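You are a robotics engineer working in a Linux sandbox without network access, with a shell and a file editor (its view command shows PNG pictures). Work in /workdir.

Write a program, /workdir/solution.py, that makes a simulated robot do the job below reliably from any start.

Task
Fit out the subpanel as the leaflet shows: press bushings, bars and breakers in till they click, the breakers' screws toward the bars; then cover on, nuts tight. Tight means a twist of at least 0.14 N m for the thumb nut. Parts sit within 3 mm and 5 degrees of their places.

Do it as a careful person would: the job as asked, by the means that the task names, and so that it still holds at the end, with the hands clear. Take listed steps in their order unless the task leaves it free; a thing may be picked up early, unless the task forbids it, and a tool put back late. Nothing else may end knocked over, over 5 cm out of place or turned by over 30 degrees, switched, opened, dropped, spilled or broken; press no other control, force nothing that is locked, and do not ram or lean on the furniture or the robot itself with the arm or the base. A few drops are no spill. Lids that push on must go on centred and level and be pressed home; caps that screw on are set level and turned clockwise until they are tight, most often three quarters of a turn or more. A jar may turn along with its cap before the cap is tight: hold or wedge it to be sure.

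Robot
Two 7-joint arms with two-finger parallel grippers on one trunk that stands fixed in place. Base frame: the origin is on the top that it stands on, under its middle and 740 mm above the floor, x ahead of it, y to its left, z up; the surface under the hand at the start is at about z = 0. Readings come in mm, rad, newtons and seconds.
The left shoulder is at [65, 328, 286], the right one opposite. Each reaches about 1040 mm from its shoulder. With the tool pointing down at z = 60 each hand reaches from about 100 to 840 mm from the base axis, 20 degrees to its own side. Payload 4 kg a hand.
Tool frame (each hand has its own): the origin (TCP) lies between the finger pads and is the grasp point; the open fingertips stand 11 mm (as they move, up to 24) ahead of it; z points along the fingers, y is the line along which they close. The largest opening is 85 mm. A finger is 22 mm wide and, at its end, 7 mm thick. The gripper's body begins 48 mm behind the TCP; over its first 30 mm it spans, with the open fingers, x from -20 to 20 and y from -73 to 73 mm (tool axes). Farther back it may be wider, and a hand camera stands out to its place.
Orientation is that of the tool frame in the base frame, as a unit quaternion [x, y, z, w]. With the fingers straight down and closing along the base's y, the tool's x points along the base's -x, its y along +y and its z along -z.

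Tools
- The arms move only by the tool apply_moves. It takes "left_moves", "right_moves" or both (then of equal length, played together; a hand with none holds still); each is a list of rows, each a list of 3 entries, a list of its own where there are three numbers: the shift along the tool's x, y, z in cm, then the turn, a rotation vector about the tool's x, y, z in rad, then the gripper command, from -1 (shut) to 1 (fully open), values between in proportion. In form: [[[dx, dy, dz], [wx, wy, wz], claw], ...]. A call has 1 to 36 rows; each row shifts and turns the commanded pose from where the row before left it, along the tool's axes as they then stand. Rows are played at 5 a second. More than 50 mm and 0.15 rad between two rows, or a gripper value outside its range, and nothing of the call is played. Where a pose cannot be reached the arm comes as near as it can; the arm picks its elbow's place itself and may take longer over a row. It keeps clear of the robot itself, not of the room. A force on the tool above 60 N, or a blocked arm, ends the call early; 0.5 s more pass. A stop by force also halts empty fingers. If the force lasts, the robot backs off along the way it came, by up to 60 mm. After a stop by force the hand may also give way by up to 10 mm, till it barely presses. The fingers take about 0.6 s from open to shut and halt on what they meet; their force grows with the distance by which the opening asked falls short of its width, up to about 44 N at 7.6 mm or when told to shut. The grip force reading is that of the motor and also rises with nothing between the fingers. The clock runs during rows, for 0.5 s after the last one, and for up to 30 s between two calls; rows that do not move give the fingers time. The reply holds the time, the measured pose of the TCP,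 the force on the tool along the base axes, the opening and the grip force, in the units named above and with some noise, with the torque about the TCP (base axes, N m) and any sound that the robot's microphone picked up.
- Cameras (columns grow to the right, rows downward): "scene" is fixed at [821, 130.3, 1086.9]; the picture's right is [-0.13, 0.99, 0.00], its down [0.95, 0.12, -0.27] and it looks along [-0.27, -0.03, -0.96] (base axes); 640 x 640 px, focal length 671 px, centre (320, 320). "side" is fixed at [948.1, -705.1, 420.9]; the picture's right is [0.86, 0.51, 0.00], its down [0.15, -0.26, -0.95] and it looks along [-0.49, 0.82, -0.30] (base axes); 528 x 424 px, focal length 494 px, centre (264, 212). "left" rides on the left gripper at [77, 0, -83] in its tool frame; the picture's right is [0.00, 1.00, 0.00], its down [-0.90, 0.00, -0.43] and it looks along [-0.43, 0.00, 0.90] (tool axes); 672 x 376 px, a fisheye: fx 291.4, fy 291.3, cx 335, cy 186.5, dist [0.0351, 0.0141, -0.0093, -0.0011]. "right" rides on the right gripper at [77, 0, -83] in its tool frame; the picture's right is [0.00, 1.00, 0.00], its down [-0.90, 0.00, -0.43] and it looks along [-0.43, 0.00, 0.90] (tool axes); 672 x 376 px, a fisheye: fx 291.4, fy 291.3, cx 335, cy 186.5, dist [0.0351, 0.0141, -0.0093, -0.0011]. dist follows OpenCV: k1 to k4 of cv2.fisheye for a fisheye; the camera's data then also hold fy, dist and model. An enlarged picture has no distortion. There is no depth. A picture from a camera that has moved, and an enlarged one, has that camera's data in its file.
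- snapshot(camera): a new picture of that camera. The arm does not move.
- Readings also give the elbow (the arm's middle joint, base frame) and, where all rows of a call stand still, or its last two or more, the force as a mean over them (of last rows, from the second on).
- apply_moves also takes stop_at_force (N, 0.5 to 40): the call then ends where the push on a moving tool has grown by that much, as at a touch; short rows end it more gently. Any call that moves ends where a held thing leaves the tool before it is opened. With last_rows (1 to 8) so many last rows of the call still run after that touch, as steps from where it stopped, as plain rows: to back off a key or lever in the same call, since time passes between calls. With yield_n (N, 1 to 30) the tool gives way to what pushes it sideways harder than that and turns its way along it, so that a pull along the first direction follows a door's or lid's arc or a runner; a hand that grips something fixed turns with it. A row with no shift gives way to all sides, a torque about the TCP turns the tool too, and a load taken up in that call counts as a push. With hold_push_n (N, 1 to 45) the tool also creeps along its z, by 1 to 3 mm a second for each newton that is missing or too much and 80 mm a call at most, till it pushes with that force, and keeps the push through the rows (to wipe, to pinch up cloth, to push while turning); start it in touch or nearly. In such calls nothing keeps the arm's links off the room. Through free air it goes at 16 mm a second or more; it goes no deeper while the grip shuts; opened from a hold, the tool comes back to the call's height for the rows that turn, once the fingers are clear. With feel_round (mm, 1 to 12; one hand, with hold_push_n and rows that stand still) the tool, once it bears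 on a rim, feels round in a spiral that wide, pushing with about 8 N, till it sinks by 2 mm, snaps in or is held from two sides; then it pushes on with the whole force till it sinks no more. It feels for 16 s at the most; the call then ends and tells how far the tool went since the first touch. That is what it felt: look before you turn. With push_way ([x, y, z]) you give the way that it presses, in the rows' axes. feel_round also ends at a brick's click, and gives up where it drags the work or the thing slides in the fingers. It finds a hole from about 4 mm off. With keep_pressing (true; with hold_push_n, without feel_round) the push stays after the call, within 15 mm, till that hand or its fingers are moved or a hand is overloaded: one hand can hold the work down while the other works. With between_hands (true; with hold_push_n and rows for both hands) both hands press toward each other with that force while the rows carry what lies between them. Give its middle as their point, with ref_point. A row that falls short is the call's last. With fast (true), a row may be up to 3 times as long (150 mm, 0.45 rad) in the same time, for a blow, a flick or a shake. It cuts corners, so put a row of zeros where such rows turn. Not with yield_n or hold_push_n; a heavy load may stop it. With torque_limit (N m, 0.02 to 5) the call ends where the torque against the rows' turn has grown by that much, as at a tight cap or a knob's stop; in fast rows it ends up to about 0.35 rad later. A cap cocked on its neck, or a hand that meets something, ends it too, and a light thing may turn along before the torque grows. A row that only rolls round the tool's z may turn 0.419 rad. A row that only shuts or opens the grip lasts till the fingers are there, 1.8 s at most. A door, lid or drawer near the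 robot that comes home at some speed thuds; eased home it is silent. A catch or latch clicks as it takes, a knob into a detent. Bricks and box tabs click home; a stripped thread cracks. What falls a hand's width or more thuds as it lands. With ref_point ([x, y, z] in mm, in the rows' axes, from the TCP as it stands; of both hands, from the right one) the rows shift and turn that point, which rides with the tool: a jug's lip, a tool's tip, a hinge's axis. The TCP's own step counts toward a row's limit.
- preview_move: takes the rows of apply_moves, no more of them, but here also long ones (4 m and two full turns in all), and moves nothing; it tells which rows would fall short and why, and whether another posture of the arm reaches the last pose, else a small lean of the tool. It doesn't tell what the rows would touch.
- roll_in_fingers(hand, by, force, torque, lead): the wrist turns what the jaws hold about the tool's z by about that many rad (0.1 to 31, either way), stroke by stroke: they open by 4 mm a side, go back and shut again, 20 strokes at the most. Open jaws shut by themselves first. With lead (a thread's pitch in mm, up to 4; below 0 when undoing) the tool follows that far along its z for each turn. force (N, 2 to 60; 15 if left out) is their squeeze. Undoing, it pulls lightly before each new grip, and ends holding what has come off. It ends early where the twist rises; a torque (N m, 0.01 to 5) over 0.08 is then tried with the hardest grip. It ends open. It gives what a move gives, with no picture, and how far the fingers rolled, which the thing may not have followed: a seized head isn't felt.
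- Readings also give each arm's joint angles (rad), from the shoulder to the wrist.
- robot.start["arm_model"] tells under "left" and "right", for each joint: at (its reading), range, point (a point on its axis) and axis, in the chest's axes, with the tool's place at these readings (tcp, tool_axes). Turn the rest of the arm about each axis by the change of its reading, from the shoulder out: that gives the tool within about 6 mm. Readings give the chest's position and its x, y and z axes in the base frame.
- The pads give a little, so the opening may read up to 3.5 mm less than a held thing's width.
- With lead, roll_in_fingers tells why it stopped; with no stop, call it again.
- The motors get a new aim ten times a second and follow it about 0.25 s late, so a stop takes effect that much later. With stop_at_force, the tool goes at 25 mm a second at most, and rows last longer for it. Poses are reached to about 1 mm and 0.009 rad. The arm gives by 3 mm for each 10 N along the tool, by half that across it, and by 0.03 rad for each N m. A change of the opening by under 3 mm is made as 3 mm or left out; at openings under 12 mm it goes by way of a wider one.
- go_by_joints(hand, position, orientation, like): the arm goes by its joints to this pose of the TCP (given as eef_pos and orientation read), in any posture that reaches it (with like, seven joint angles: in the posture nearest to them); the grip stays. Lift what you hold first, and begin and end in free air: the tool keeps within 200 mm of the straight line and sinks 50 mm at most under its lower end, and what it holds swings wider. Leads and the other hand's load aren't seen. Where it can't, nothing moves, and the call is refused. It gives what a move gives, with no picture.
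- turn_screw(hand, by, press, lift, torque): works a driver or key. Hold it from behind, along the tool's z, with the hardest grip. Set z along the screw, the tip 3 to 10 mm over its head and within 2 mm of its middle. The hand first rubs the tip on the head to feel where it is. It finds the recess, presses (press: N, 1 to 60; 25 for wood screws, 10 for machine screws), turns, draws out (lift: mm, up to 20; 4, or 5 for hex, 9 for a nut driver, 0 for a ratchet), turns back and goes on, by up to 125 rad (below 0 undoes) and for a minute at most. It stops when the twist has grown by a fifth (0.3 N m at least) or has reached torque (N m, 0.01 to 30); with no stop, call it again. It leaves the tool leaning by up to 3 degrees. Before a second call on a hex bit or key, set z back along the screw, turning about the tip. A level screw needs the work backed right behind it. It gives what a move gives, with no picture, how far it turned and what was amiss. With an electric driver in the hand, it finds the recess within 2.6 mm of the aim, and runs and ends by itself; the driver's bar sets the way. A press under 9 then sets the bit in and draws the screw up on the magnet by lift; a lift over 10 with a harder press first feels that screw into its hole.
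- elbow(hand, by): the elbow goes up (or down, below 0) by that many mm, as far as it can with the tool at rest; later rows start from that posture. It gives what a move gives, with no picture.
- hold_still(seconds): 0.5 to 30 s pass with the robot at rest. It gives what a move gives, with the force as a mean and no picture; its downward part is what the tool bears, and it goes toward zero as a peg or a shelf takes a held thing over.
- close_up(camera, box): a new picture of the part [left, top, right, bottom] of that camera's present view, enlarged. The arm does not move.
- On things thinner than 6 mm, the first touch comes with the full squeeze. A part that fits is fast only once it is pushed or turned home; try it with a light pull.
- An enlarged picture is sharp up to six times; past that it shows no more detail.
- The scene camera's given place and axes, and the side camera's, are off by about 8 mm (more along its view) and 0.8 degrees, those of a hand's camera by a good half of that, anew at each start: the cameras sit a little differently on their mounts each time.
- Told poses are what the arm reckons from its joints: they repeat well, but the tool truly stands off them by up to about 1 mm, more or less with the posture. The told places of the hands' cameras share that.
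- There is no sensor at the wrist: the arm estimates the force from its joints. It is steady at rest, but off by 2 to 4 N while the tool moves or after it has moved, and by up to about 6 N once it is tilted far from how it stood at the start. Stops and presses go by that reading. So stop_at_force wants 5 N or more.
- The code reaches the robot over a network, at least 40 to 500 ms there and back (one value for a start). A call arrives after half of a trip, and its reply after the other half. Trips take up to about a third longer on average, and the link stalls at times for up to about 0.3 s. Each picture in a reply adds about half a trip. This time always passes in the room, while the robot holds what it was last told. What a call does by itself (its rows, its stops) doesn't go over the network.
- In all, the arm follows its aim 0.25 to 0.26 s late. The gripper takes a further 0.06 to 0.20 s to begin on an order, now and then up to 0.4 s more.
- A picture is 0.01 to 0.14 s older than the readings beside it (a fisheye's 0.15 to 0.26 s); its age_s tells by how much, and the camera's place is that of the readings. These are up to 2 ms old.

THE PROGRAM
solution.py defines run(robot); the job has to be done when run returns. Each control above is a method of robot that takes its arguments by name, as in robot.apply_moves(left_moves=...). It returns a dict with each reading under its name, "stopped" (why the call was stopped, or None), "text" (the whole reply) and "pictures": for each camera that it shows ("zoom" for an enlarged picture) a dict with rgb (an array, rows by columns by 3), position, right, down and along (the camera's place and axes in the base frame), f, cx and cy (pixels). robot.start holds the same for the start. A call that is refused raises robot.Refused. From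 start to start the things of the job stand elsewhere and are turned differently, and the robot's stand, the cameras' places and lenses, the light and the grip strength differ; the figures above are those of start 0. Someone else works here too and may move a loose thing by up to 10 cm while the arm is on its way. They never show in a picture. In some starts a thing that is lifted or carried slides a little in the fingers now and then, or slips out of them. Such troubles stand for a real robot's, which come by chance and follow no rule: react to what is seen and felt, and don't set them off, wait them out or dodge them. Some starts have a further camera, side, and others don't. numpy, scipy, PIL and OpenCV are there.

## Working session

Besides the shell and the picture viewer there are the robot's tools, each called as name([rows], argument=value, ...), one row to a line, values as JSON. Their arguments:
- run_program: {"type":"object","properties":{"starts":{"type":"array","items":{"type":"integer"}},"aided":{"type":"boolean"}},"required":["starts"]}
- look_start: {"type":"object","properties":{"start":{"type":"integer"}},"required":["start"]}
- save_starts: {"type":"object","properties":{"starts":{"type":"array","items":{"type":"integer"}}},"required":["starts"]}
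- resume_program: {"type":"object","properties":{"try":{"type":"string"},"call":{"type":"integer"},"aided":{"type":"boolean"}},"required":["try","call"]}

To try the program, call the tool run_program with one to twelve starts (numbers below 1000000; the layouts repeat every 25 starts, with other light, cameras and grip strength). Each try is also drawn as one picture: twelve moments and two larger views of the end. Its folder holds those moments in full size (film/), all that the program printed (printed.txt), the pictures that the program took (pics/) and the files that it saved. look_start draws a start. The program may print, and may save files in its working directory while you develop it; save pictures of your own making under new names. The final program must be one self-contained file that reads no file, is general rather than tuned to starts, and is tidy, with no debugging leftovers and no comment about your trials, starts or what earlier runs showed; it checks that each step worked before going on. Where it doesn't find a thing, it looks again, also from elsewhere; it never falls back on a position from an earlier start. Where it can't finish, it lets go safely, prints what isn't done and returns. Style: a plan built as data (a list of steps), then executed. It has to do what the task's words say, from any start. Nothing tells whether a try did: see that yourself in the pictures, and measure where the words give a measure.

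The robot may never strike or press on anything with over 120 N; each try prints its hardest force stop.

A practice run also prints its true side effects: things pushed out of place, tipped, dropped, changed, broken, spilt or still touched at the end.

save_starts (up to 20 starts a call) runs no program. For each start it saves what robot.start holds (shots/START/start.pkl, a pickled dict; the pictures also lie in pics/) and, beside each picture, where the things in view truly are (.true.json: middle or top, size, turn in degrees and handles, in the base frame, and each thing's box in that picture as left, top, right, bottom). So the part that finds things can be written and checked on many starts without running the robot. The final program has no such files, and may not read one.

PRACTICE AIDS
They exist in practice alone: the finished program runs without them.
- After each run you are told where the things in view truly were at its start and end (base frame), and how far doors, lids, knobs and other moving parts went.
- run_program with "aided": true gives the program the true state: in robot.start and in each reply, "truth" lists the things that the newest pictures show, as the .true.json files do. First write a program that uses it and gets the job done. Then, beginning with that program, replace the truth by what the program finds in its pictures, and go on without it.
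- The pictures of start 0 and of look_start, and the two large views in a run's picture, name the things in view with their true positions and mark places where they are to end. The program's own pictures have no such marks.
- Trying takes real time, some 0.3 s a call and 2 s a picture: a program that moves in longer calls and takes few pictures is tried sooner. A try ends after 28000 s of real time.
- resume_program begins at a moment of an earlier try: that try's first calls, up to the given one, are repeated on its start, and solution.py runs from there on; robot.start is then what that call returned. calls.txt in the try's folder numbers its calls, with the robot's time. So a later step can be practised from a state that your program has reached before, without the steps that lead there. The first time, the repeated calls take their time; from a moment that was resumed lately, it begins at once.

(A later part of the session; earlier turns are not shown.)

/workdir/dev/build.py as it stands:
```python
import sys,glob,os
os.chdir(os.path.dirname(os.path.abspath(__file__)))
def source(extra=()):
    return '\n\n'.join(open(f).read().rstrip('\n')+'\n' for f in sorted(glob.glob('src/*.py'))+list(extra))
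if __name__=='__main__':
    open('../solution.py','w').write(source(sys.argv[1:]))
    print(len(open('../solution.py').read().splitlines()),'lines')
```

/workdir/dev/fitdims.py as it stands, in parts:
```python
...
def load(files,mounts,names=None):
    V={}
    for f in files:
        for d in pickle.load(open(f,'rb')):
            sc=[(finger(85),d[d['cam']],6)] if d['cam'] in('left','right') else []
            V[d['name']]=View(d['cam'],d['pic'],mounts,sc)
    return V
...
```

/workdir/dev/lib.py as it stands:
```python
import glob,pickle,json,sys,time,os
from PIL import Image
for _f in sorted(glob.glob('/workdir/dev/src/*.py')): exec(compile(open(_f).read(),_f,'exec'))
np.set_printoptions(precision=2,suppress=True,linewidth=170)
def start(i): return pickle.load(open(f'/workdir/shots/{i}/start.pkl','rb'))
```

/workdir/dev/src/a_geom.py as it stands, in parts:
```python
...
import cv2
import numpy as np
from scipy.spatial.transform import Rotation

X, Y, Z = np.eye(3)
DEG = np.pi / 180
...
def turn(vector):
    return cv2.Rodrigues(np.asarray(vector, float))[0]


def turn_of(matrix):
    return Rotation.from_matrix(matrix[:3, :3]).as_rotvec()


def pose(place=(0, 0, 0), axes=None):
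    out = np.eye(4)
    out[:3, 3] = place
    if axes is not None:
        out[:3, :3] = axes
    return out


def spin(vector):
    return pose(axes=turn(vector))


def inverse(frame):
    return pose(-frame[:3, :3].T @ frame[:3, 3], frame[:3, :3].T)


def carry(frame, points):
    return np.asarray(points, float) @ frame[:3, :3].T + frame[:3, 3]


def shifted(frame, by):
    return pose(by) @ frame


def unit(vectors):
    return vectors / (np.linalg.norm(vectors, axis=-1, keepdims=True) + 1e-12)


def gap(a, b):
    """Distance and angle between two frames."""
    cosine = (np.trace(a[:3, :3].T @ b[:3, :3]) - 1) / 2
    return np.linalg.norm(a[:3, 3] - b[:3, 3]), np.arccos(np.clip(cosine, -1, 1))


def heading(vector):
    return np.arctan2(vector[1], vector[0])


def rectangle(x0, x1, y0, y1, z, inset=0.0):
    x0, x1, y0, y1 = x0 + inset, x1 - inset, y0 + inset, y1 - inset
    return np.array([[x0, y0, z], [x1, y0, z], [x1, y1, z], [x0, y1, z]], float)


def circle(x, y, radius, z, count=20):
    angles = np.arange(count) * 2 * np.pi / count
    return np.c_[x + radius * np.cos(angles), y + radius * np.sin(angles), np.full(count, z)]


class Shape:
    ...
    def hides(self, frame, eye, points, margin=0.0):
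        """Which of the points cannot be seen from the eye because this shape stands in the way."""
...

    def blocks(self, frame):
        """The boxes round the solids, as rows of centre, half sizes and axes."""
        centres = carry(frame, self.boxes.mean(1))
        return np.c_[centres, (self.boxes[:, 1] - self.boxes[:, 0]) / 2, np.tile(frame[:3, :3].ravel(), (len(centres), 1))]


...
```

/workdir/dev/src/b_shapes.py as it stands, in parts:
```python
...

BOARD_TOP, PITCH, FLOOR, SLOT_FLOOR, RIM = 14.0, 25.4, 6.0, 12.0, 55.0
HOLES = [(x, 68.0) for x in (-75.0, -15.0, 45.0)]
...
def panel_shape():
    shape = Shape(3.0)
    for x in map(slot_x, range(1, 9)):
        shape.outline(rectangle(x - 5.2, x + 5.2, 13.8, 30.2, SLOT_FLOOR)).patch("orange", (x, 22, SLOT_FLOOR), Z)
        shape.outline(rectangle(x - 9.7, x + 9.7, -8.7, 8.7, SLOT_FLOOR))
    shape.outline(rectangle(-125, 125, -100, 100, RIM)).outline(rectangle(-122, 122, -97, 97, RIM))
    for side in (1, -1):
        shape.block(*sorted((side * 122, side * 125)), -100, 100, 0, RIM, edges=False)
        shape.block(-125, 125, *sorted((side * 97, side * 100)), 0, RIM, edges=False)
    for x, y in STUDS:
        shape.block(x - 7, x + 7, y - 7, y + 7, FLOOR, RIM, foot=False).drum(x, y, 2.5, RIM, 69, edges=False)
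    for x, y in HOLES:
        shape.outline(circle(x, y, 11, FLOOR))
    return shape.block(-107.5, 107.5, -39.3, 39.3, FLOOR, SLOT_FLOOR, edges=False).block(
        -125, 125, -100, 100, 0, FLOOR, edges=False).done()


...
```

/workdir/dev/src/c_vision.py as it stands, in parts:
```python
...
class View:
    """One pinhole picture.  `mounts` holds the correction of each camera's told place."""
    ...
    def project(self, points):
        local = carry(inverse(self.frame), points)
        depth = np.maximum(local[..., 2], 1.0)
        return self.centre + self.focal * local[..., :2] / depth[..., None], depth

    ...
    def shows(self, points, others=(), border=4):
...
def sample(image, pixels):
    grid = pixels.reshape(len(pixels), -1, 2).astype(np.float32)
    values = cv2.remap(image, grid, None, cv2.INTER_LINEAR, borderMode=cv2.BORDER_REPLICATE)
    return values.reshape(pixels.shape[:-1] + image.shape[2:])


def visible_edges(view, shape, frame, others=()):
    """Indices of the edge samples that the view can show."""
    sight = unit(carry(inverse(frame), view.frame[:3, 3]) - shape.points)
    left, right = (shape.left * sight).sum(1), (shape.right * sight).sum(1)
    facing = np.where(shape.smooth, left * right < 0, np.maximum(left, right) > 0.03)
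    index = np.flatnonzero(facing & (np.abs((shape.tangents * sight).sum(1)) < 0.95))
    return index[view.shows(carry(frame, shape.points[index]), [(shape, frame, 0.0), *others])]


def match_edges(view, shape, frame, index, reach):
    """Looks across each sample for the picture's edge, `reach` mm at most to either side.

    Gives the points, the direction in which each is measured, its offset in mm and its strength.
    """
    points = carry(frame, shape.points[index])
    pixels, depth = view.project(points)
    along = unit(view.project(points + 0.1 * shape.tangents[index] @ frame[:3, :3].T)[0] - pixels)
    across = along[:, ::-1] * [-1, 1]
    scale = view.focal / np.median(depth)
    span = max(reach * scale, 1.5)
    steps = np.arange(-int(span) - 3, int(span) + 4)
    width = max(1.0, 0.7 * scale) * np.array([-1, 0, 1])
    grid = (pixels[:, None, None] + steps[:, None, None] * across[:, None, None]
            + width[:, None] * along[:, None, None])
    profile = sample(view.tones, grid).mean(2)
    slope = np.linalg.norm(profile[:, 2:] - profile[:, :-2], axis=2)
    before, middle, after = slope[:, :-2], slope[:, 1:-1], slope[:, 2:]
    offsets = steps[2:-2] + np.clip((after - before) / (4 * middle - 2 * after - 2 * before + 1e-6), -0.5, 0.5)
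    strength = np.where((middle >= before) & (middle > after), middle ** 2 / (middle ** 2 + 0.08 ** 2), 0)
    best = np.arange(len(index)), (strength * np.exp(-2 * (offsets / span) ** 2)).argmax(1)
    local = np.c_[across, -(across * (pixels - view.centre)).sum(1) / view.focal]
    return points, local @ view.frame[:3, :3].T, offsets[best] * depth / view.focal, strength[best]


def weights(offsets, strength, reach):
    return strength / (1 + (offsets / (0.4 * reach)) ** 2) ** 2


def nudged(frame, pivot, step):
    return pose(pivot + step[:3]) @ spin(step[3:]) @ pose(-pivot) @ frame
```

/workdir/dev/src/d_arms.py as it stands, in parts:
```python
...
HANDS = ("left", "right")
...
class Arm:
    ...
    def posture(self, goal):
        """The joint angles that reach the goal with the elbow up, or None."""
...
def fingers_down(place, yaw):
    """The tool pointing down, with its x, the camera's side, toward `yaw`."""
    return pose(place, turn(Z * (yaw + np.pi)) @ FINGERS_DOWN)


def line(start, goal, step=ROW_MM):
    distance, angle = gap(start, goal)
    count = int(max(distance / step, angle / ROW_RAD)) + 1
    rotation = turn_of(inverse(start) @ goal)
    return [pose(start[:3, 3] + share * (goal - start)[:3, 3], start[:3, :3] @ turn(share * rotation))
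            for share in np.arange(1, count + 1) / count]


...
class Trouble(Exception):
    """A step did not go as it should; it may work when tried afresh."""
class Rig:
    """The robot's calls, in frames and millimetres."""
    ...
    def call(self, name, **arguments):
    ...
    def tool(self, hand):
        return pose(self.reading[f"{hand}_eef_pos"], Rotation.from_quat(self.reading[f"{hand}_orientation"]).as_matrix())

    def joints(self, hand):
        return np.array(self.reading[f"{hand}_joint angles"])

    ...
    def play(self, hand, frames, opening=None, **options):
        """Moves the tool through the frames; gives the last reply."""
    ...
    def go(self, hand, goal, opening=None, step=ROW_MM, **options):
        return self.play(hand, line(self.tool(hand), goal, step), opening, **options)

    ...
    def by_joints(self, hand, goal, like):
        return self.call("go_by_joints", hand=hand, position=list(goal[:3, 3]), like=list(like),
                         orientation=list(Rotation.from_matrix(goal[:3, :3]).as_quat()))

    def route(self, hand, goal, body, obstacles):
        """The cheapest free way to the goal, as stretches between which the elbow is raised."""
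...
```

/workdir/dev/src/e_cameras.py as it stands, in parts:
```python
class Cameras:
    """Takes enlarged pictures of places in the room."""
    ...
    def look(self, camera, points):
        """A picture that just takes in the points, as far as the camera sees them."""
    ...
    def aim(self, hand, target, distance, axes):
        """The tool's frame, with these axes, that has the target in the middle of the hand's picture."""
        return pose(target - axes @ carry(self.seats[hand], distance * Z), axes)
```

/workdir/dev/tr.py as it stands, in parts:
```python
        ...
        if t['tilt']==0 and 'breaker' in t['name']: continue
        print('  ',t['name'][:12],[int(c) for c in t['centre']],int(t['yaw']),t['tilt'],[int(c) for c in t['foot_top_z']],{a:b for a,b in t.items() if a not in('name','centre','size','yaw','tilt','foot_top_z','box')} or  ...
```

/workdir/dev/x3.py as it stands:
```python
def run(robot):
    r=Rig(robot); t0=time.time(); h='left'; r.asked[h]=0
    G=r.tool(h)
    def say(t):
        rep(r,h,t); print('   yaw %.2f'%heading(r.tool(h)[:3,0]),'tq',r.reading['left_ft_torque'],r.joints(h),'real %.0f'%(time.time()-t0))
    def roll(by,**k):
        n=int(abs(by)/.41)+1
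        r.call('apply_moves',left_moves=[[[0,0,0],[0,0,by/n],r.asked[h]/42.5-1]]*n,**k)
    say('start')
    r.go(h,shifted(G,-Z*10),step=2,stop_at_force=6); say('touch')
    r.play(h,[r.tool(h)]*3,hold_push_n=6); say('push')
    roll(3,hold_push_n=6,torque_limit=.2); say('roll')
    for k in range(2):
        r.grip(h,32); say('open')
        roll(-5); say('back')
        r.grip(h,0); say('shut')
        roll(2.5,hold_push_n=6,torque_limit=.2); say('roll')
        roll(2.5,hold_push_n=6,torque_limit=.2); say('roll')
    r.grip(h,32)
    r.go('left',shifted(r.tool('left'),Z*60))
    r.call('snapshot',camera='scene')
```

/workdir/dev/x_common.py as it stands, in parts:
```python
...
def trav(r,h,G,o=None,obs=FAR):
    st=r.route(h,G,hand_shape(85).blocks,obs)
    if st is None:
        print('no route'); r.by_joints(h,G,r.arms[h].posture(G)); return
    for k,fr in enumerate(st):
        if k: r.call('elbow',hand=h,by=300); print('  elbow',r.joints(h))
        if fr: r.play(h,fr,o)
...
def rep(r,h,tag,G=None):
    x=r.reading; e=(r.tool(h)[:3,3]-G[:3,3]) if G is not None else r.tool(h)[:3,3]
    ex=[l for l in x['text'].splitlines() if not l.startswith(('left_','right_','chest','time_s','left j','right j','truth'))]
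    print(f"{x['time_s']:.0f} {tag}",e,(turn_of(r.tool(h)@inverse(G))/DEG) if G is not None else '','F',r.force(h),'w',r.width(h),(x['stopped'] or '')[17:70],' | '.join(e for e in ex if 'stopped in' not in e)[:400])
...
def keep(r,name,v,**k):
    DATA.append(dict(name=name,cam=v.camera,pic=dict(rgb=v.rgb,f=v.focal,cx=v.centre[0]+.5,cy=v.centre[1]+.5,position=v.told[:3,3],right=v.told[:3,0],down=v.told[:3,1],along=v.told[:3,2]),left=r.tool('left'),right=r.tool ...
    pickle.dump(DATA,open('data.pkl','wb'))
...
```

resume_program(try="008_start0", call=77, aided=true)

```text
start 0: the program ran to its end; ended at 178 s after 16 calls; force stops 0; side effects: none; picture: runs/009_start0/film.png
truly, at the start (base frame, mm): subpanel cover middle [455.0, -202.0, 36.0], turned 180.0 degrees; cable bushing middle [627.0, -117.0, 22.0], turned 78.0 degrees; cable bushing middle [610.0, 10.0, 22.0], turned 90.0 degrees; cable bushing middle [621.0, -38.0, 22.0], turned 8.0 degrees; neutral terminal bar middle [610.0, 255.0, 25.0], turned 90.0 degrees; ground terminal bar middle [648.0, 372.0, 21.0], turned -142.0 degrees; double breaker middle [390.0, 355.0, 47.0], turned 90.0 degrees; grey single breaker middle [287.0, 309.0, 20.0], turned 180.0 degrees; black single breaker middle [515.0, 330.0, 47.0], turned 90.0 degrees; black single breaker middle [390.0, 220.0, 47.0], turned 90.0 degrees; white single breaker middle [515.0, 220.0, 47.0], turned 90.0 degrees; grey single breaker middle [497.0, 467.0, 12.0], turned -31.0 degrees; black single breaker middle [515.0, 275.0, 47.0], turned 90.0 degrees; thumb nut middle [603.0, 79.0, 20.0], turned -168.0 degrees; thumb nut middle [610.0, 177.0, 20.0], turned 90.0 degrees; leaflet middle [181.0, -25.0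, 133.0], turned 88.0 degrees
truly, at the end (base frame, mm): subpanel cover middle [433.0, 49.0, 80.0], turned 90.0 degrees; cable bushing middle [627.0, -117.0, 22.0], turned 78.0 degrees; cable bushing middle [610.0, 10.0, 22.0], turned 90.0 degrees; cable bushing middle [621.0, -38.0, 22.0], turned 8.0 degrees; neutral terminal bar middle [610.0, 255.0, 25.0], turned 90.0 degrees; ground terminal bar middle [503.0, 120.0, 32.0], turned -90.0 degrees; double breaker middle [390.0, 355.0, 47.0], turned 90.0 degrees; grey single breaker middle [287.0, 309.0, 20.0], turned 180.0 degrees; black single breaker middle [515.0, 330.0, 47.0], turned 90.0 degrees; black single breaker middle [390.0, 220.0, 47.0], turned 90.0 degrees; white single breaker middle [515.0, 220.0, 47.0], turned 90.0 degrees; grey single breaker middle [434.0, 12.0, 59.0], turned 90.0 degrees; black single breaker middle [515.0, 275.0, 47.0], turned 90.0 degrees; thumb nut middle [352.0, 158.0, 80.0], turned -128.0 degrees; thumb nut middle [610.0, 177.0, 20.0], turned 90.0 degrees; subpanel box middle [434.0, 50.0, 49.0], turned 90.0 degrees
135 start [351.8 158.2 106.6]  F [ 1.4  2.7 -0.4] w 20.7  
   yaw 0.00 tq [-0.34, 0.19, -0.05] [ 0.45  0.39 -0.1   2.15  0.07  0.6  -0.6 ] real 0
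136 touch [351.9 158.2 103.5]  F [ 0.4  3.1 -3.5] w 20.7 (left hand): the force on the tool changed by as much 
   yaw 0.00 tq [-0.41, -0.01, 0.03] [ 0.45  0.4  -0.1   2.15  0.07  0.59 -0.6 ] real 6
137 push [351.9 158.2 103.5]  F [-1.8  4.1  6.2] w 20.7  
   yaw 0.00 tq [-0.34, 0.03, 0.05] [ 0.45  0.4  -0.1   2.15  0.07  0.59 -0.6 ] real 13
142 roll [354.7 158.6 102.9]  F [3.7 3.8 6. ] w 20.7  
   yaw -3.00 tq [-0.5, 0.16, 0.0] [-0.14  0.6  -0.93  2.12  0.71  0.76  1.74] real 40
144 open [354.7 158.7 102.8]  F [ 1.6  2.8 -0.5] w 31.6  
   yaw -3.00 tq [-0.36, 0.23, -0.01] [-0.14  0.6  -0.93  2.12  0.71  0.76  1.75] real 46
149 back [352.  158.9  99.9]  F [ 1.5  1.4 -1.2] w 31.6  
   yaw 2.00 tq [-0.08, 0.11, -0.04] [ 1.4   0.76  1.34  2.19 -0.94  0.99 -1.51] real 55
150 shut [352.3 158.9 100. ]  F [ 3.3  1.4 -1.1] w 20.7  
   yaw 2.00 tq [0.01, 0.17, -0.04] [ 1.4   0.76  1.34  2.19 -0.94  0.99 -1.51] real 59
155 roll [353.8 157.7  99.6]  F [0.9 0.6 6.2] w 20.7  
   yaw -0.50 tq [-0.26, -0.26, 0.07] [ 0.99  0.45  0.61  2.17 -0.43  0.64  0.43] real 83
159 roll [352.  157.9  99.3]  F [0.3 0.7 5.7] w 20.7  
   yaw -3.00 tq [0.03, 0.08, -0.1] [ 0.39  0.42 -0.18  2.15  0.13  0.58  2.34] real 109
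161 open [351.9 157.9  99.2]  F [ 0.9  1.  -1.6] w 31.6  
   yaw -3.00 tq [0.04, 0.09, -0.13] [ 0.39  0.42 -0.18  2.15  0.13  0.58  2.34] real 114
166 back [351.8 159.7  96.3]  F [-0.1  1.2 -0.8] w 31.6  
   yaw 2.01 tq [-0.03, -0.12, -0.04] [ 1.43  0.87  1.45  2.19 -1.01  1.09 -1.43] real 122
167 shut [352.6 158.8  96.6]  F [-0.4 -0.7 -0.4] w 20.7  
   yaw 2.00 tq [-0.04, -0.28, -0.01] [ 1.42  0.87  1.44  2.18 -1.01  1.1  -1.43] real 127
171 roll [353.7 157.9  96.3]  F [-0.2 -1.5  5.1] w 20.7  
   yaw -0.50 tq [-0.19, -0.11, -0.09] [ 1.08  0.49  0.75  2.18 -0.55  0.67  0.55] real 153
175 roll [352.9 157.5  96. ]  F [ 1.5  0.5 -0.4] w 20.7 (left hand): the torque grew by the amount asked; the 
   yaw -1.80 tq [-0.22, 0.16, -0.17] [ 0.78  0.42  0.33  2.17 -0.24  0.58  1.52] real 175
```

```bash
cd /workdir/dev
cat >> lib.py <<'EOF'
def truth(i):
    th={}
    for f in sorted(glob.glob(f'/workdir/shots/{i}/pics/*.true.json')):
        for t in json.load(open(f))['things']:
            th.setdefault((t['name'],tuple(t['centre'])),dict(t,cams=[]))['cams'].append(f.split('_')[-1].split('.')[0])
    return list(th.values())
EOF
cat > t2.py <<'EOF'
from lib import *
im=np.full((800,1300,3),255,np.uint8)
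def px(p): return (int(p[0]+550),int(450-p[1]))
for i in range(25):
    th=truth(i); c=[t for t in th if 'cover' in t['name']][0]; l=[t for t in th if t['name']=='leaflet'][0]
    best=None
    for yaw in (c['yaw']-90,c['yaw']+90):
        P=pose(c['centre'],turn(Z*yaw*DEG))@pose([252,20,-22])
        if carry(inverse(P),l['centre'])[1]>100: break
    B=inverse(P)
    print(i,P[:3,3].round(),round(yaw)%360,len(th),sum('scene' in t['cams'] for t in th),'leaf',carry(B,l['centre']).round(),round((l['yaw']-yaw+180)%360-180),l['size'],sorted(set(t['name'] for t in th if not any(k in t['name'] for k in('breaker','bar','nut','bush','cover','leaflet')))),min(t['foot_top_z'][0] for t in th if 'nut' in t['name']))
    for t in th:
        p=carry(B,t['centre']); n=t['name']
        col=(255,120,0) if 'bush' in n else (150,150,150) if 'nut' in n else (0,160,0) if 'ground' in n else (0,0,255) if 'neutral' in n else (255,0,255) if 'double' in n else (0,0,0)
        if n=='leaflet':
            L=B@pose(t['centre'],turn(Z*t['yaw']*DEG)); cv2.polylines(im,[np.array([px(q) for q in carry(L,rectangle(-210,210,-96,96,0))])],True,(220,200,200))
        else: cv2.circle(im,px(p),4,col,-1 if t['tilt'] else 1)
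    for b in ([60,330,0],[60,-330,0],[0,0,0]): cv2.circle(im,px(carry(B,b)),45,(255,0,0),1)
cv2.polylines(im,[np.array([px(q) for q in rectangle(-125,125,-100,100,0)])],True,(0,0,0))
for x in range(-500,700,100): cv2.putText(im,str(x),px((x,-330)),0,.4,(0,0,0)); cv2.line(im,px((x,-320)),px((x,400)),(230,230,230))
for y in range(-300,500,100): cv2.putText(im,str(y),px((-540,y)),0,.4,(0,0,0)); cv2.line(im,px((-500,y)),px((700,y)),(230,230,230))
Image.fromarray(im).save('a.png')
EOF
python t2.py
```

```text
0 [435.  50.  14.] 90 16 16 leaf [-75. 254. 119.] -2 [420.0, 193.0, 265.0] [] 14.0Traceback (most recent call last):
  File "/workdir/dev/t2.py", line 5, in <module>
    th=truth(i); c=[t for t in th if 'cover' in t['name']][0]; l=[t for t in th if t['name']=='leaflet'][0]
                                                                 ~~~~~~~~~~~~~~~~~~~~~~~~~~~~~~~~~~~~~~~^^^
IndexError: list index out of range
```

View /workdir/dev/a.png

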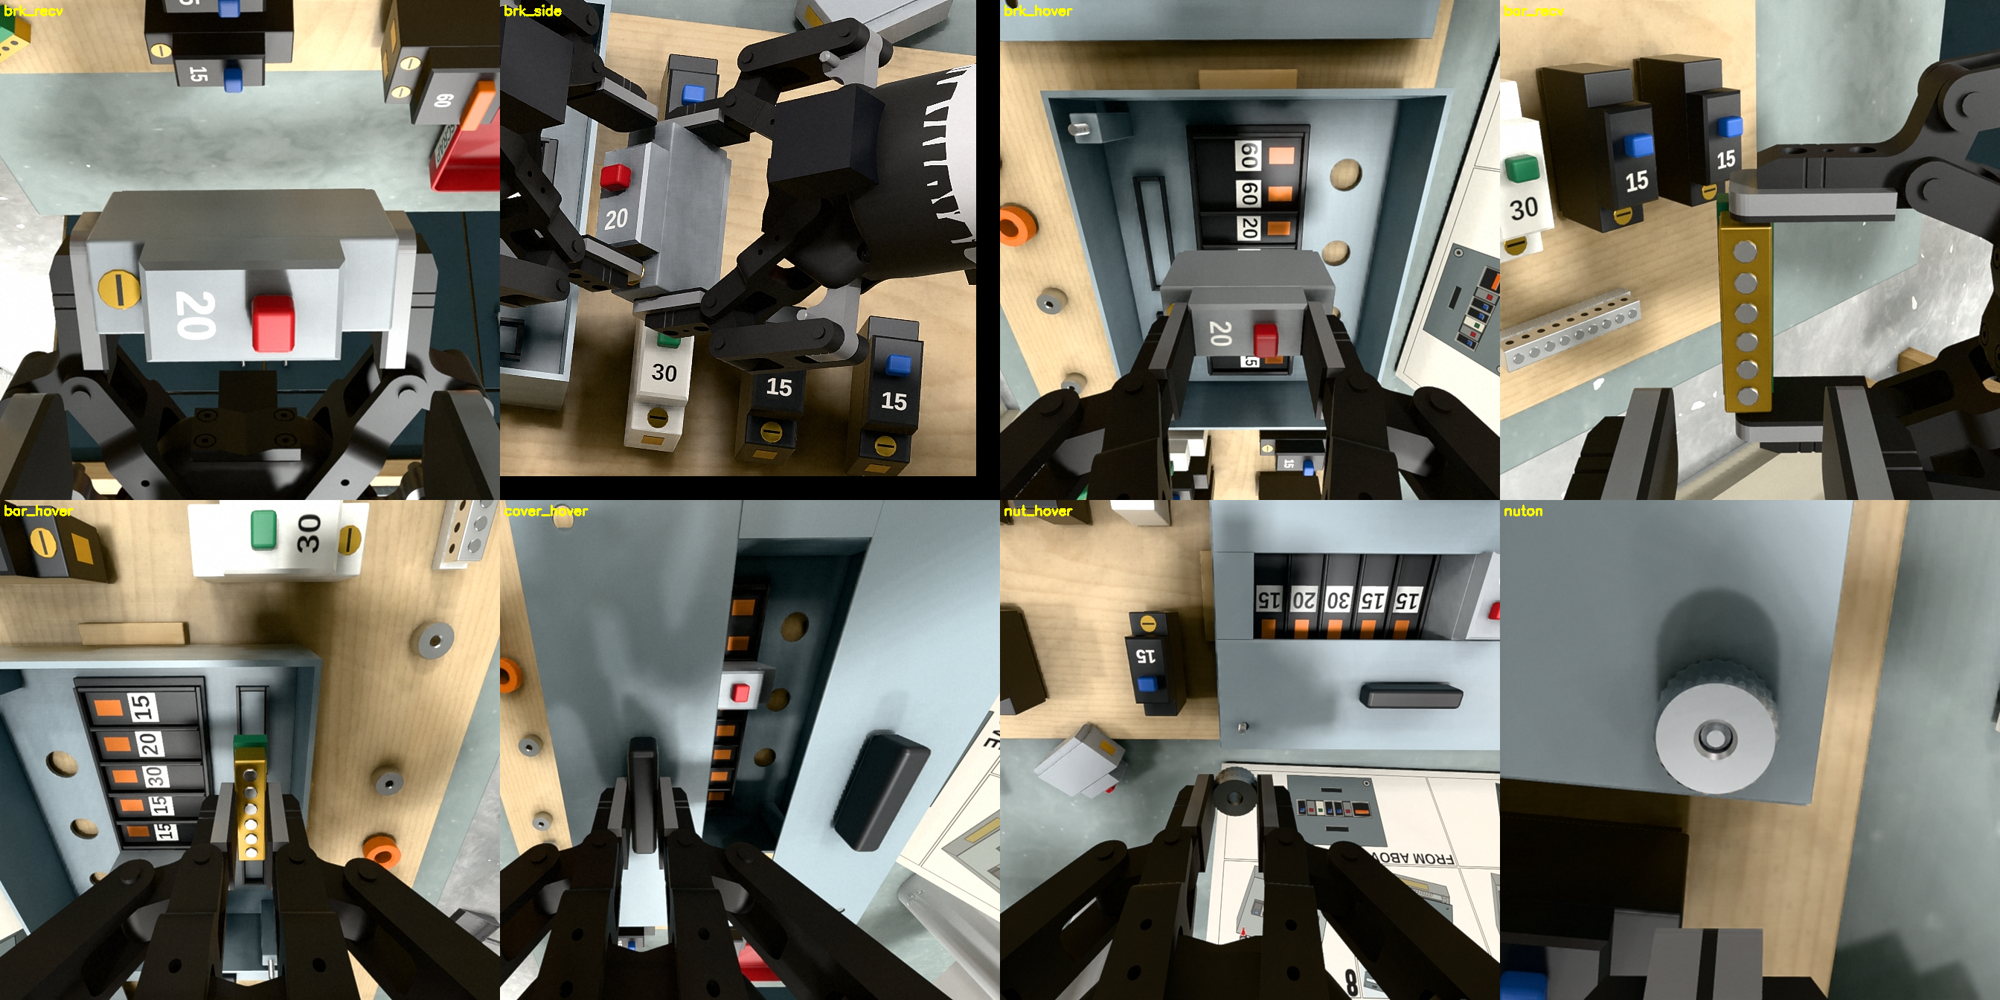

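```bash
cd /workdir/dev; python - <<'EOF'
s=open('t2.py').read()
s=s.replace("l=[t for t in th if t['name']=='leaflet'][0]","l=([t for t in th if t['name']=='leaflet']+[dict(centre=[0,0,0],yaw=0,size=0)])[0]")
s=s.replace("if carry(inverse(P),l['centre'])[1]>100: break","if 0<yaw%360<180: break")
open('t2.py','w').write(s)
EOF
python t2.py && echo ok
```

```text
0 [435.  50.  14.] 90 16 16 leaf [-75. 254. 119.] -2 [420.0, 193.0, 265.0] [] 14.0
1 [414. -11.  14.] 135 16 16 leaf [300. 285. -14.] -135 0 ['subpanel box'] 14.0
2 [449.  46.  14.] 45 16 16 leaf [ -2. 247. 119.] -1 [420.0, 193.0, 265.0] [] 14.0
3 [435.  50.  14.] 90 16 16 leaf [-50. 435. -14.] -90 0 ['subpanel box'] 14.0
4 [435.  50.  14.] 90 16 16 leaf [-26. 258. 119.] 2 [420.0, 193.0, 265.0] [] 14.0
5 [414.  10.  14.] 45 16 16 leaf [ 78. 251. 119.] 0 [420.0, 193.0, 265.0] [] 14.0
6 [435.  50.  14.] 90 16 16 leaf [-50. 435. -14.] -90 0 ['subpanel box'] 14.0
7 [435.  50.  14.] 90 16 16 leaf [-50. 435. -14.] -90 0 ['subpanel box'] 14.0
8 [435. -50.  14.] 90 16 16 leaf [ 50. 435. -14.] -90 0 ['subpanel box'] 14.0
9 [435.  50.  14.] 90 16 16 leaf [-50. 435. -14.] -90 0 ['subpanel box'] 14.0
10 [435. -50.  14.] 90 16 16 leaf [ 50. 435. -14.] -90 0 ['subpanel box'] 14.0
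11 [414.  10.  14.] 45 16 16 leaf [ 49. 259. 119.] -6 [420.0, 193.0, 265.0] [] 14.0
12 [414. -11.  14.] 135 16 16 leaf [-47. 257. 119.] -1 [420.0, 193.0, 265.0] [] 14.0
13 [414.  10.  14.] 45 16 16 leaf [-300.  285.  -14.] -45 0 ['subpanel box'] 14.0
14 [435. 150.  14.] 90 16 16 leaf [-117.  263.  119.] 1 [420.0, 193.0, 265.0] [] 14.0
15 [414.  10.  14.] 45 16 16 leaf [-10. 266. 119.] -5 [420.0, 193.0, 265.0] [] 14.0
16 [414.  10.  14.] 45 16 16 leaf [  8. 254. 119.] 1 [420.0, 193.0, 265.0] [] 14.0
17 [414.  10.  14.] 45 16 16 leaf [-300.  285.  -14.] -45 0 ['subpanel box'] 14.0
18 [435. -50.  14.] 90 16 16 leaf [  6. 243. 119.] 1 [420.0, 193.0, 265.0] [] 14.0
19 [449.  46.  14.] 45 16 16 leaf [ -3. 253. 119.] -4 [420.0, 193.0, 265.0] [] 14.0
20 [435. -50.  14.] 90 16 16 leaf [ 50. 435. -14.] -90 0 ['subpanel box'] 14.0
21 [414.  10.  14.] 45 16 16 leaf [  0. 244. 119.] 0 [420.0, 193.0, 265.0] [] 14.0
22 [414.  10.  14.] 45 16 16 leaf [-300.  285.  -14.] -45 0 ['subpanel box'] 14.0
23 [414.  10.  14.] 45 16 16 leaf [-300.  285.  -14.] -45 0 ['subpanel box'] 14.0
24 [435. -50.  14.] 90 16 16 leaf [ 50. 435. -14.] -90 0 ['subpanel box'] 14.0
ok
```

View /workdir/dev/a.png

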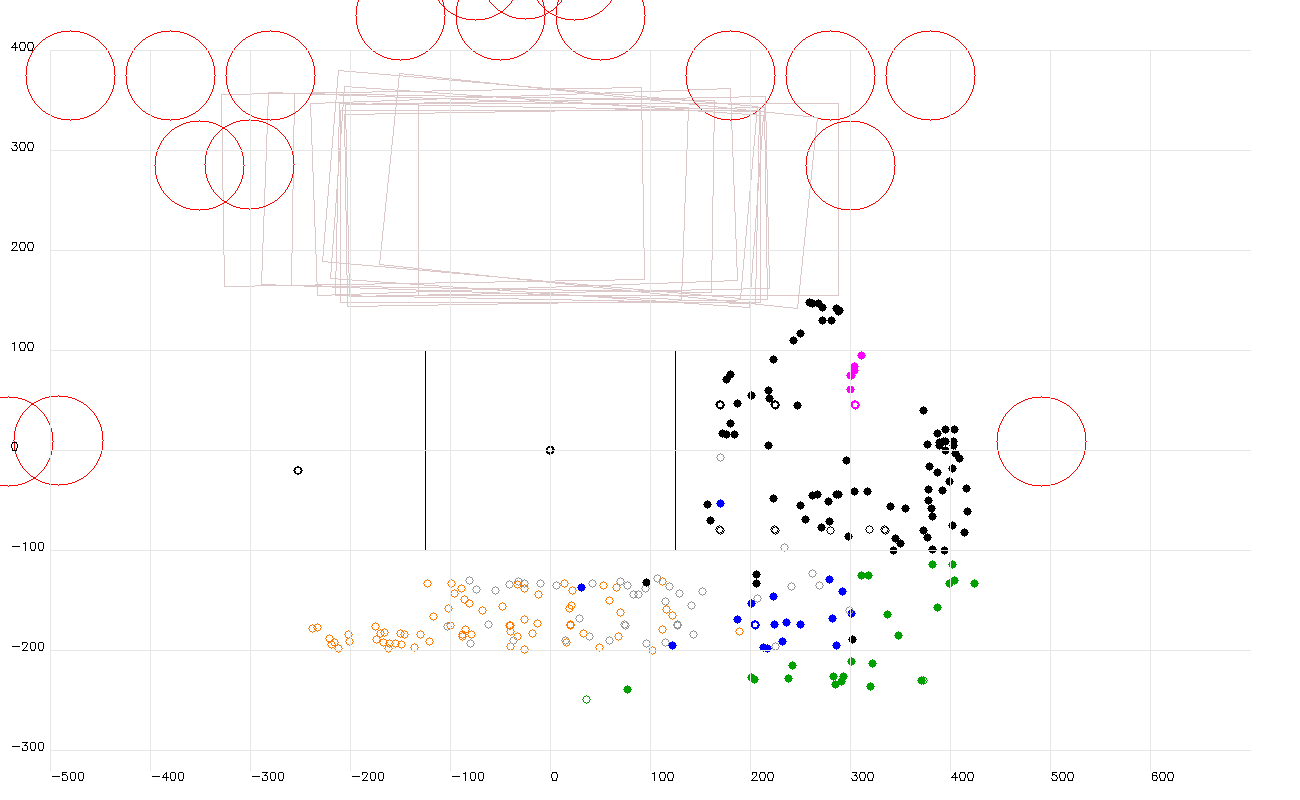

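```bash
cd /workdir/dev; cat >> src/c_vision.py <<'EOF'


def fit(shape, frame, views, reaches, spread, others=(), expected=None, axes=np.eye(3)):
    """Moves the shape onto the pictures' edges.

    `spread` tells how far it may stray from the expected frame, in three shifts and three turns along `axes`.
    """
    expected = frame if expected is None else expected
    basis = np.kron(np.eye(2), axes)
    prior = basis @ np.diag(1 / np.square(spread)) @ basis.T
    for count, reach in enumerate(reaches):
        if count % 3 == 0:
            indices = [visible_edges(view, shape, frame, others) for view in views]
        pivot = carry(frame, shape.middle)
        normal = prior.copy()
        pull = prior @ np.r_[carry(expected, shape.middle) - pivot, cv2.Rodrigues(expected[:3, :3] @ frame[:3, :3].T)[0].ravel()]
        for view, index in zip(views, indices):
            if len(index) > 3:
                points, ways, offsets, strength = match_edges(view, shape, frame, index, reach)
                rates = np.c_[ways, np.cross(points - pivot, ways)]
                weighted = rates * weights(offsets, strength, reach)[:, None] / (0.4 + 0.3 * reach) ** 2
                normal += weighted.T @ rates
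                pull += weighted.T @ offsets
        frame = nudged(frame, pivot, np.linalg.solve(normal, pull))
    return frame


def agreement(shape, frame, views, others=(), reach=1.5):
    """The share of the visible edge samples that lie on edges of the pictures, and their number."""
    found = []
    for view in views:
        index = visible_edges(view, shape, frame, others)
        if len(index) > 3:
            _, _, offsets, strength = match_edges(view, shape, frame, index, reach)
            found += list(strength * np.exp(-(1.5 * offsets / reach) ** 2))
    return np.sum(found) / (len(found) + 3), len(found)


def edge_maps(view, plane, half, cell):
    """How much each cell of a square in the plane looks like an edge, for twelve directions."""
    steps = np.arange(-half, half + 1) * cell
    grid = np.stack([*np.meshgrid(steps, steps), np.zeros((len(steps), len(steps)))], -1)
    pixels, depth = view.project(carry(plane, grid))
    blurred = cv2.GaussianBlur(view.tones, (0, 0), max(0.3, 0.4 * cell * view.focal / depth[half, half]))
    flat = sample(blurred, pixels)
    dx, dy = cv2.Sobel(flat, -1, 1, 0, scale=0.25), cv2.Sobel(flat, -1, 0, 1, scale=0.25)
    xx, yy, xy = (dx * dx).sum(2), (dy * dy).sum(2), (dx * dy).sum(2)
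    total = xx + yy + 1e-9
    strength = total / (total + 0.12 ** 2) * ((pixels > 1) & (pixels < view.size - 2)).all(2)
    maps = [strength * ((xx * s * s + yy * c * c - 2 * xy * s * c) / total) ** 5
            for s, c in zip(np.sin(np.arange(12) * np.pi / 12), np.cos(np.arange(12) * np.pi / 12))]
    return [(50 * (each + cv2.dilate(each, np.ones((3, 3))))).astype(np.uint16) for each in maps]


def search(view, shape, guesses, plane, reach, cell, count):
    """Slides each guessed frame over the plane, `reach` mm each way; gives the frames that match best."""
    eye, half, margin = carry(inverse(plane), view.frame[:3, 3]), int(reach / cell), int(1.5 * shape.radius / cell) + 3
    maps, side, peaks = edge_maps(view, plane, half + margin, cell), 2 * half + 1, []

    def flattened(points):
        return (eye + (points - eye) * (eye[2] / (eye[2] - points[:, 2:])))[:, :2] / cell

    for guess in guesses:
        index, local = shape.edges_seen_from(carry(inverse(guess), view.frame[:3, 3])), inverse(plane) @ guess
        index = index[::len(index) // 130 + 1]
        spots = flattened(carry(local, shape.points[index]))
        ways = flattened(carry(local, shape.points[index] + shape.tangents[index])) - spots
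        bins = np.round(np.arctan2(ways[:, 1], ways[:, 0]) * 12 / np.pi).astype(int) % 12
        score = np.zeros((side, side), np.uint16)
        for (x, y), way in zip(np.clip(np.round(spots).astype(int) + margin, 0, 2 * margin).tolist(), bins):
            score += maps[way][y:y + side, x:x + side]
        rows, columns = np.nonzero(score == cv2.dilate(score, np.ones((13, 13))))
        for k in np.argsort(score[rows, columns])[:-count - 1:-1]:
            shift = plane[:3, :2] @ [columns[k] - half, rows[k] - half] * cell
            peaks.append((score[rows[k], columns[k]] / 100 / (len(index) + 8), shift, guess))
    best = []
    for score, shift, guess in sorted(peaks, key=lambda peak: -peak[0])[:40 * count]:
        rivals = [other for _, moved, other in best if np.linalg.norm(moved - shift) < 0.4 * shape.radius]
        if len(best) < count and len(rivals) < 4 and all(gap(guess, other)[1] > 0.4 for other in rivals):
            best.append((score, shift, guess))
    return [(score, shifted(guess, shift)) for score, shift, guess in best]


def turned_about(shape, rest, place, step, span=2 * np.pi):
    """Frames that have the shape's middle over the place and its foot on it, turned step by step."""
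    height = -((shape.corners - shape.middle) @ rest[2]).min()
    return [pose(place + Z * height, turn(Z * yaw) @ rest) @ pose(-shape.middle) for yaw in np.arange(0, span - 1e-6, step)]
EOF
python - <<'EOF'
s=open('src/c_vision.py').read()
a=s.index("def visible_edges"); b=s.index("def match_edges")
s=s[:a]+'''def visible_edges(view, shape, frame, others=()):
    """Indices of the edge samples that the view can show."""
    index = shape.edges_seen_from(carry(inverse(frame), view.frame[:3, 3]))
    return index[view.shows(carry(frame, shape.points[index]), others)]


'''+s[b:]
open('src/c_vision.py','w').write(s)
s=open('src/a_geom.py').read()
s=s.replace('''    def blocks(self, frame):''','''    def edges_seen_from(self, eye):
        sight = unit(eye - self.points)
        left, right = (self.left * sight).sum(1), (self.right * sight).sum(1)
        facing = np.where(self.smooth, left * right < 0, np.maximum(left, right) > 0.03)
        index = np.flatnonzero(facing & (np.abs((self.tangents * sight).sum(1)) < 0.95))
        return index[~self.hides(np.eye(4), eye, self.points[index])]

    def blocks(self, frame):''')
open('src/a_geom.py','w').write(s)
s=open('src/b_shapes.py').read()
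s=s.replace("14.0, 25.4, 6.0, 12.0, 55.0","14.0, 25.4, 6.7, 12.2, 56.0").replace("RIM, 69,","RIM, 69.5,")
open('src/b_shapes.py','w').write(s)
EOF
cat >> lib.py <<'EOF'
def true_panel(i):
    c=[t for t in truth(i) if 'cover' in t['name']][0]
    for yaw in (c['yaw']-90,c['yaw']+90):
        if 0<yaw%360<180: return pose(c['centre'],turn(Z*yaw*DEG))@pose([252,20,-22])
def draw(v,items,up=1,gam=.7,others=()):
    im=(255*(cv2.resize(v.rgb,None,fx=up,fy=up,interpolation=cv2.INTER_CUBIC)/255.)**gam).astype(np.uint8)
    for it in items:
        shape,frame=it[:2]
        i=visible_edges(v,shape,frame,others); uv=v.project(carry(frame,shape.points[i]))[0]
        for u in (uv+.5)*up-.5: cv2.circle(im,tuple(np.round(u*16).astype(int)),12,(255,0,255),-1,cv2.LINE_AA,4)
        if len(it)>2 and len(uv): cv2.putText(im,it[2],(int(uv[:,0].min()*up),int(uv[:,1].min()*up-3)),0,.45,(0,0,0),3); cv2.putText(im,it[2],(int(uv[:,0].min()*up),int(uv[:,1].min()*up-3)),0,.45,(255,255,0),1)
    return im
def grid(ims,n,out='a.png',scale=1):
    H=max(i.shape[0] for i in ims); W=max(i.shape[1] for i in ims)
    o=np.zeros(((len(ims)+n-1)//n*H,n*W,3),np.uint8)
    for k,i in enumerate(ims): o[k//n*H:k//n*H+i.shape[0],k%n*W:k%n*W+i.shape[1]]=i
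    if scale!=1: o=cv2.resize(o,None,fx=scale,fy=scale,interpolation=cv2.INTER_AREA)
    Image.fromarray(o).save(out)
EOF
cat > t3.py <<'EOF'
from lib import *
S=panel_shape(); print(len(S.points))
for i in range(25):
    v=View('scene',start(i)['pictures']['scene'],{'scene':np.eye(4)}); t=time.time()
    c=np.array([450,0,BOARD_TOP])
    res=search(v,S,turned_about(S,np.eye(3),c,4*DEG),pose(c+Z*25),300,3,6)
    out=[]
    for sc,F in res:
        F=fit(S,F,[v],[8,6,5,4,3,3,2],[30,30,15,.01,.01,.2]); out.append((agreement(S,F,[v],reach=3)[0],sc,F))
    out.sort(key=lambda o:-o[0]); d,a=gap(out[0][2],true_panel(i))
    print(i,np.array([o[:2] for o in out[:3]]).ravel(),round(d),round(a/DEG,1),round(time.time()-t,1))
EOF
python t3.py
```

```text
1140
0 [0.8  0.71 0.6  0.68 0.39 0.48] 18 1.0 1.0
1 [0.57 0.55 0.52 0.57 0.41 0.55] 16 179.9 1.0
2 [0.82 0.72 0.7  0.68 0.4  0.51] 16 0.7 1.0
3 [0.73 0.73 0.54 0.69 0.38 0.51] 27 1.6 1.0
4 [0.78 0.76 0.65 0.7  0.35 0.49] 5 0.8 1.0
5 [0.61 0.58 0.55 0.55 0.45 0.47] 21 1.8 1.0
6 [0.73 0.71 0.61 0.68 0.35 0.5 ] 12 0.6 1.0
7 [0.77 0.73 0.66 0.69 0.35 0.49] 12 1.2 1.0
8 [0.66 0.68 0.59 0.68 0.48 0.53] 11 1.1 1.0
9 [0.68 0.67 0.5  0.63 0.37 0.48] 21 1.7 1.0
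10 [0.81 0.76 0.68 0.73 0.43 0.5 ] 11 1.0 1.0
11 [0.63 0.64 0.53 0.61 0.38 0.49] 22 0.9 0.7
12 [0.83 0.77 0.7  0.71 0.38 0.49] 9 0.5 0.7
13 [0.63 0.61 0.59 0.6  0.39 0.49] 9 1.0 0.8
14 [0.81 0.75 0.59 0.69 0.4  0.53] 13 1.3 0.6
15 [0.63 0.59 0.54 0.59 0.36 0.49] 19 0.4 0.6
16 [0.74 0.74 0.55 0.71 0.39 0.5 ] 21 2.2 0.6
17 [0.69 0.59 0.58 0.58 0.45 0.53] 15 0.4 0.6
18 [0.71 0.73 0.6  0.65 0.38 0.47] 20 1.1 0.6
19 [0.81 0.76 0.65 0.73 0.37 0.47] 29 0.5 0.6
20 [0.78 0.73 0.64 0.69 0.38 0.49] 15 0.5 0.6
21 [0.61 0.57 0.46 0.6  0.31 0.45] 13 0.8 1.0
22 [0.69 0.67 0.6  0.63 0.35 0.47] 14 0.9 0.8
23 [0.73 0.71 0.61 0.7  0.4  0.49] 13 0.5 0.8
24 [0.83 0.71 0.7  0.69 0.41 0.51] 15 0.3 0.6
```

```bash
cd /workdir/dev; python - <<'EOF'
s=open('src/a_geom.py').read()
s=s.replace("import numpy as np\n","import numpy as np\nfrom scipy.optimize import least_squares\n")
s=s.replace('''def unit(vectors):''','''def as_frame(six):
    return pose(six[:3], turn(six[3:]))


def as_six(frame):
    return np.r_[frame[:3, 3], turn_of(frame)]


def unit(vectors):''')
open('src/a_geom.py','w').write(s)
s=open('src/e_cameras.py').read()
s+='''
    def align(self, hand, sightings):
        """Sets the camera's mount so that all its sightings of the panel agree; gives the panel's frame."""
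        def misfit(values):
            mount, panel = as_frame(values[:6]), sightings[0][1] @ as_frame(values[6:])
            errors = [as_six(inverse(panel) @ told @ mount @ inverse(told) @ seen) for told, seen in sightings]
            return np.r_[np.ravel(errors / np.array([0.4, 0.4, 0.6, 0.003, 0.003, 0.002])),
                         values[:6] / [6, 6, 6, 0.01, 0.01, 0.01], panel[2, 3] - BOARD_TOP, panel[2, :2] / 0.002]

        solution = least_squares(misfit, np.zeros(12))
        if np.abs(solution.fun).max() > 6:
            raise Trouble(f"the {hand} camera's pictures of the panel disagree")
        self.mounts[hand] = as_frame(solution.x[:6])
        return sightings[0][1] @ as_frame(solution.x[6:])
'''
open('src/e_cameras.py','w').write(s)
s=open('src/d_arms.py').read()
s+='''
    def travel(self, hand, goal, body, obstacles, opening=None):
        stretches = self.route(hand, goal, body, obstacles)
        if stretches is None:
            raise Trouble(f"the {hand} hand has no free way")
        for number, frames in enumerate(stretches):
            if number:
                self.call("elbow", hand=hand, by=300)
            if frames and self.play(hand, frames, opening)["stopped"]:
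                raise Trouble(f"the {hand} hand was stopped: {self.reading['stopped']}")
'''
open('src/d_arms.py','w').write(s)
EOF
cat > x4.py <<'EOF'
def run(robot):
    r=Rig(robot); t0=time.time(); c=Cameras(r); S=panel_shape(); print('start',t0%10000)
    def park(h):
        az=65*DEG*(1 if h=='left' else -1); a=r.arms[h]
        return fingers_down(np.r_[a.shoulder[:2]+430*np.array([np.cos(az),np.sin(az)]),350],az)
    for h in HANDS:
        q=r.joints(h)
        if q[1]<0:
            r.go(h,shifted(r.tool(h),Z*(380-r.tool(h)[2,3]))); r.by_joints(h,park(h),r.arms[h].posture(park(h)))
        else:
            r.go(h,shifted(r.tool(h),Z*(350-r.tool(h)[2,3])))
            trav(r,h,park(h))
        rep(r,h,'parked',park(h)); print(r.joints(h))
    v=View('scene',r.call('snapshot',camera='scene')['pictures']['scene'],c.mounts); keep(r,'scene',v)
    m=np.array([450,0,BOARD_TOP])
    out=[fit(S,F,[v],[8,6,5,4,3,3,2],[30,30,15,.01,.01,.2]) for sc,F in search(v,S,turned_about(S,np.eye(3),m,4*DEG),pose(m+Z*25),300,3,6)]
    P=max(out,key=lambda F:agreement(S,F,[v],reach=3)[0])
    def sight(cam):
        v=c.look(cam,carry(P,S.corners)); keep(r,'panel_'+cam,v)
        F=search(v,S,[P@spin(Z*a*DEG) for a in(-3,-1.5,0,1.5,3)],shifted(P,Z*20),45,1.5,1)[0][1]
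        F=fit(S,F,[v],[5,4,3,3,2,2,1.5,1,1],[30,30,30,.03,.03,.1]); print(cam,agreement(S,F,[v]))
        return v.told,F
    told,seen=sight('scene'); Ps=[]
    for h in HANDS:
        az=heading(P[:3,3]-r.arms[h].shoulder); sg=1 if h=='left' else -1; ss=[]
        for yaw,lean in((70,0),(0,-22),(-70,0)):
            G=c.aim(h,P[:3,3]+Z*25,270,turn(Z*(az+sg*yaw*DEG))@turn(Y*lean*DEG)@fingers_down((0,0,0),0)[:3,:3])
            if not ss: trav(r,h,shifted(G,Z*(350-G[2,3])))
            trav(r,h,G); ss.append(sight(h))
        Ps.append(c.align(h,ss)); print(h,as_six(c.mounts[h])*[1,1,1,1e3,1e3,1e3],as_six(Ps[-1])*[1,1,1,1e3,1e3,1/DEG],[as_six(inverse(Ps[-1])@t@c.mounts[h]@inverse(t)@s)[:3].round(1).tolist() for t,s in ss])
        r.go(h,shifted(r.tool(h),Z*(350-r.tool(h)[2,3]))); trav(r,h,park(h))
    P=pose(np.mean([p[:3,3] for p in Ps],0),turn(Z*heading(Ps[0][:3,0]+Ps[1][:3,0])))
    c.mounts['scene']=inverse(told)@P@inverse(seen)@told; print('scene',as_six(c.mounts['scene'])*[1,1,1,1e3,1e3,1e3])
    for x,y,w in((-250,-90,150),(0,-150,130),(280,-140,130),(280,70,130),(0,250,260),(470,-80,130),(470,130,130)):
        keep(r,'tile',c.look('scene',carry(P,np.r_[circle(x,y,w*1.15,0,8),circle(x,y,w,60,8)])),mounts=dict(c.mounts),P=P)
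    print('end',time.time()%10000,r.reading['time_s'])
EOF
python build.py x_common.py x4.py
```

```text
767 lines
```

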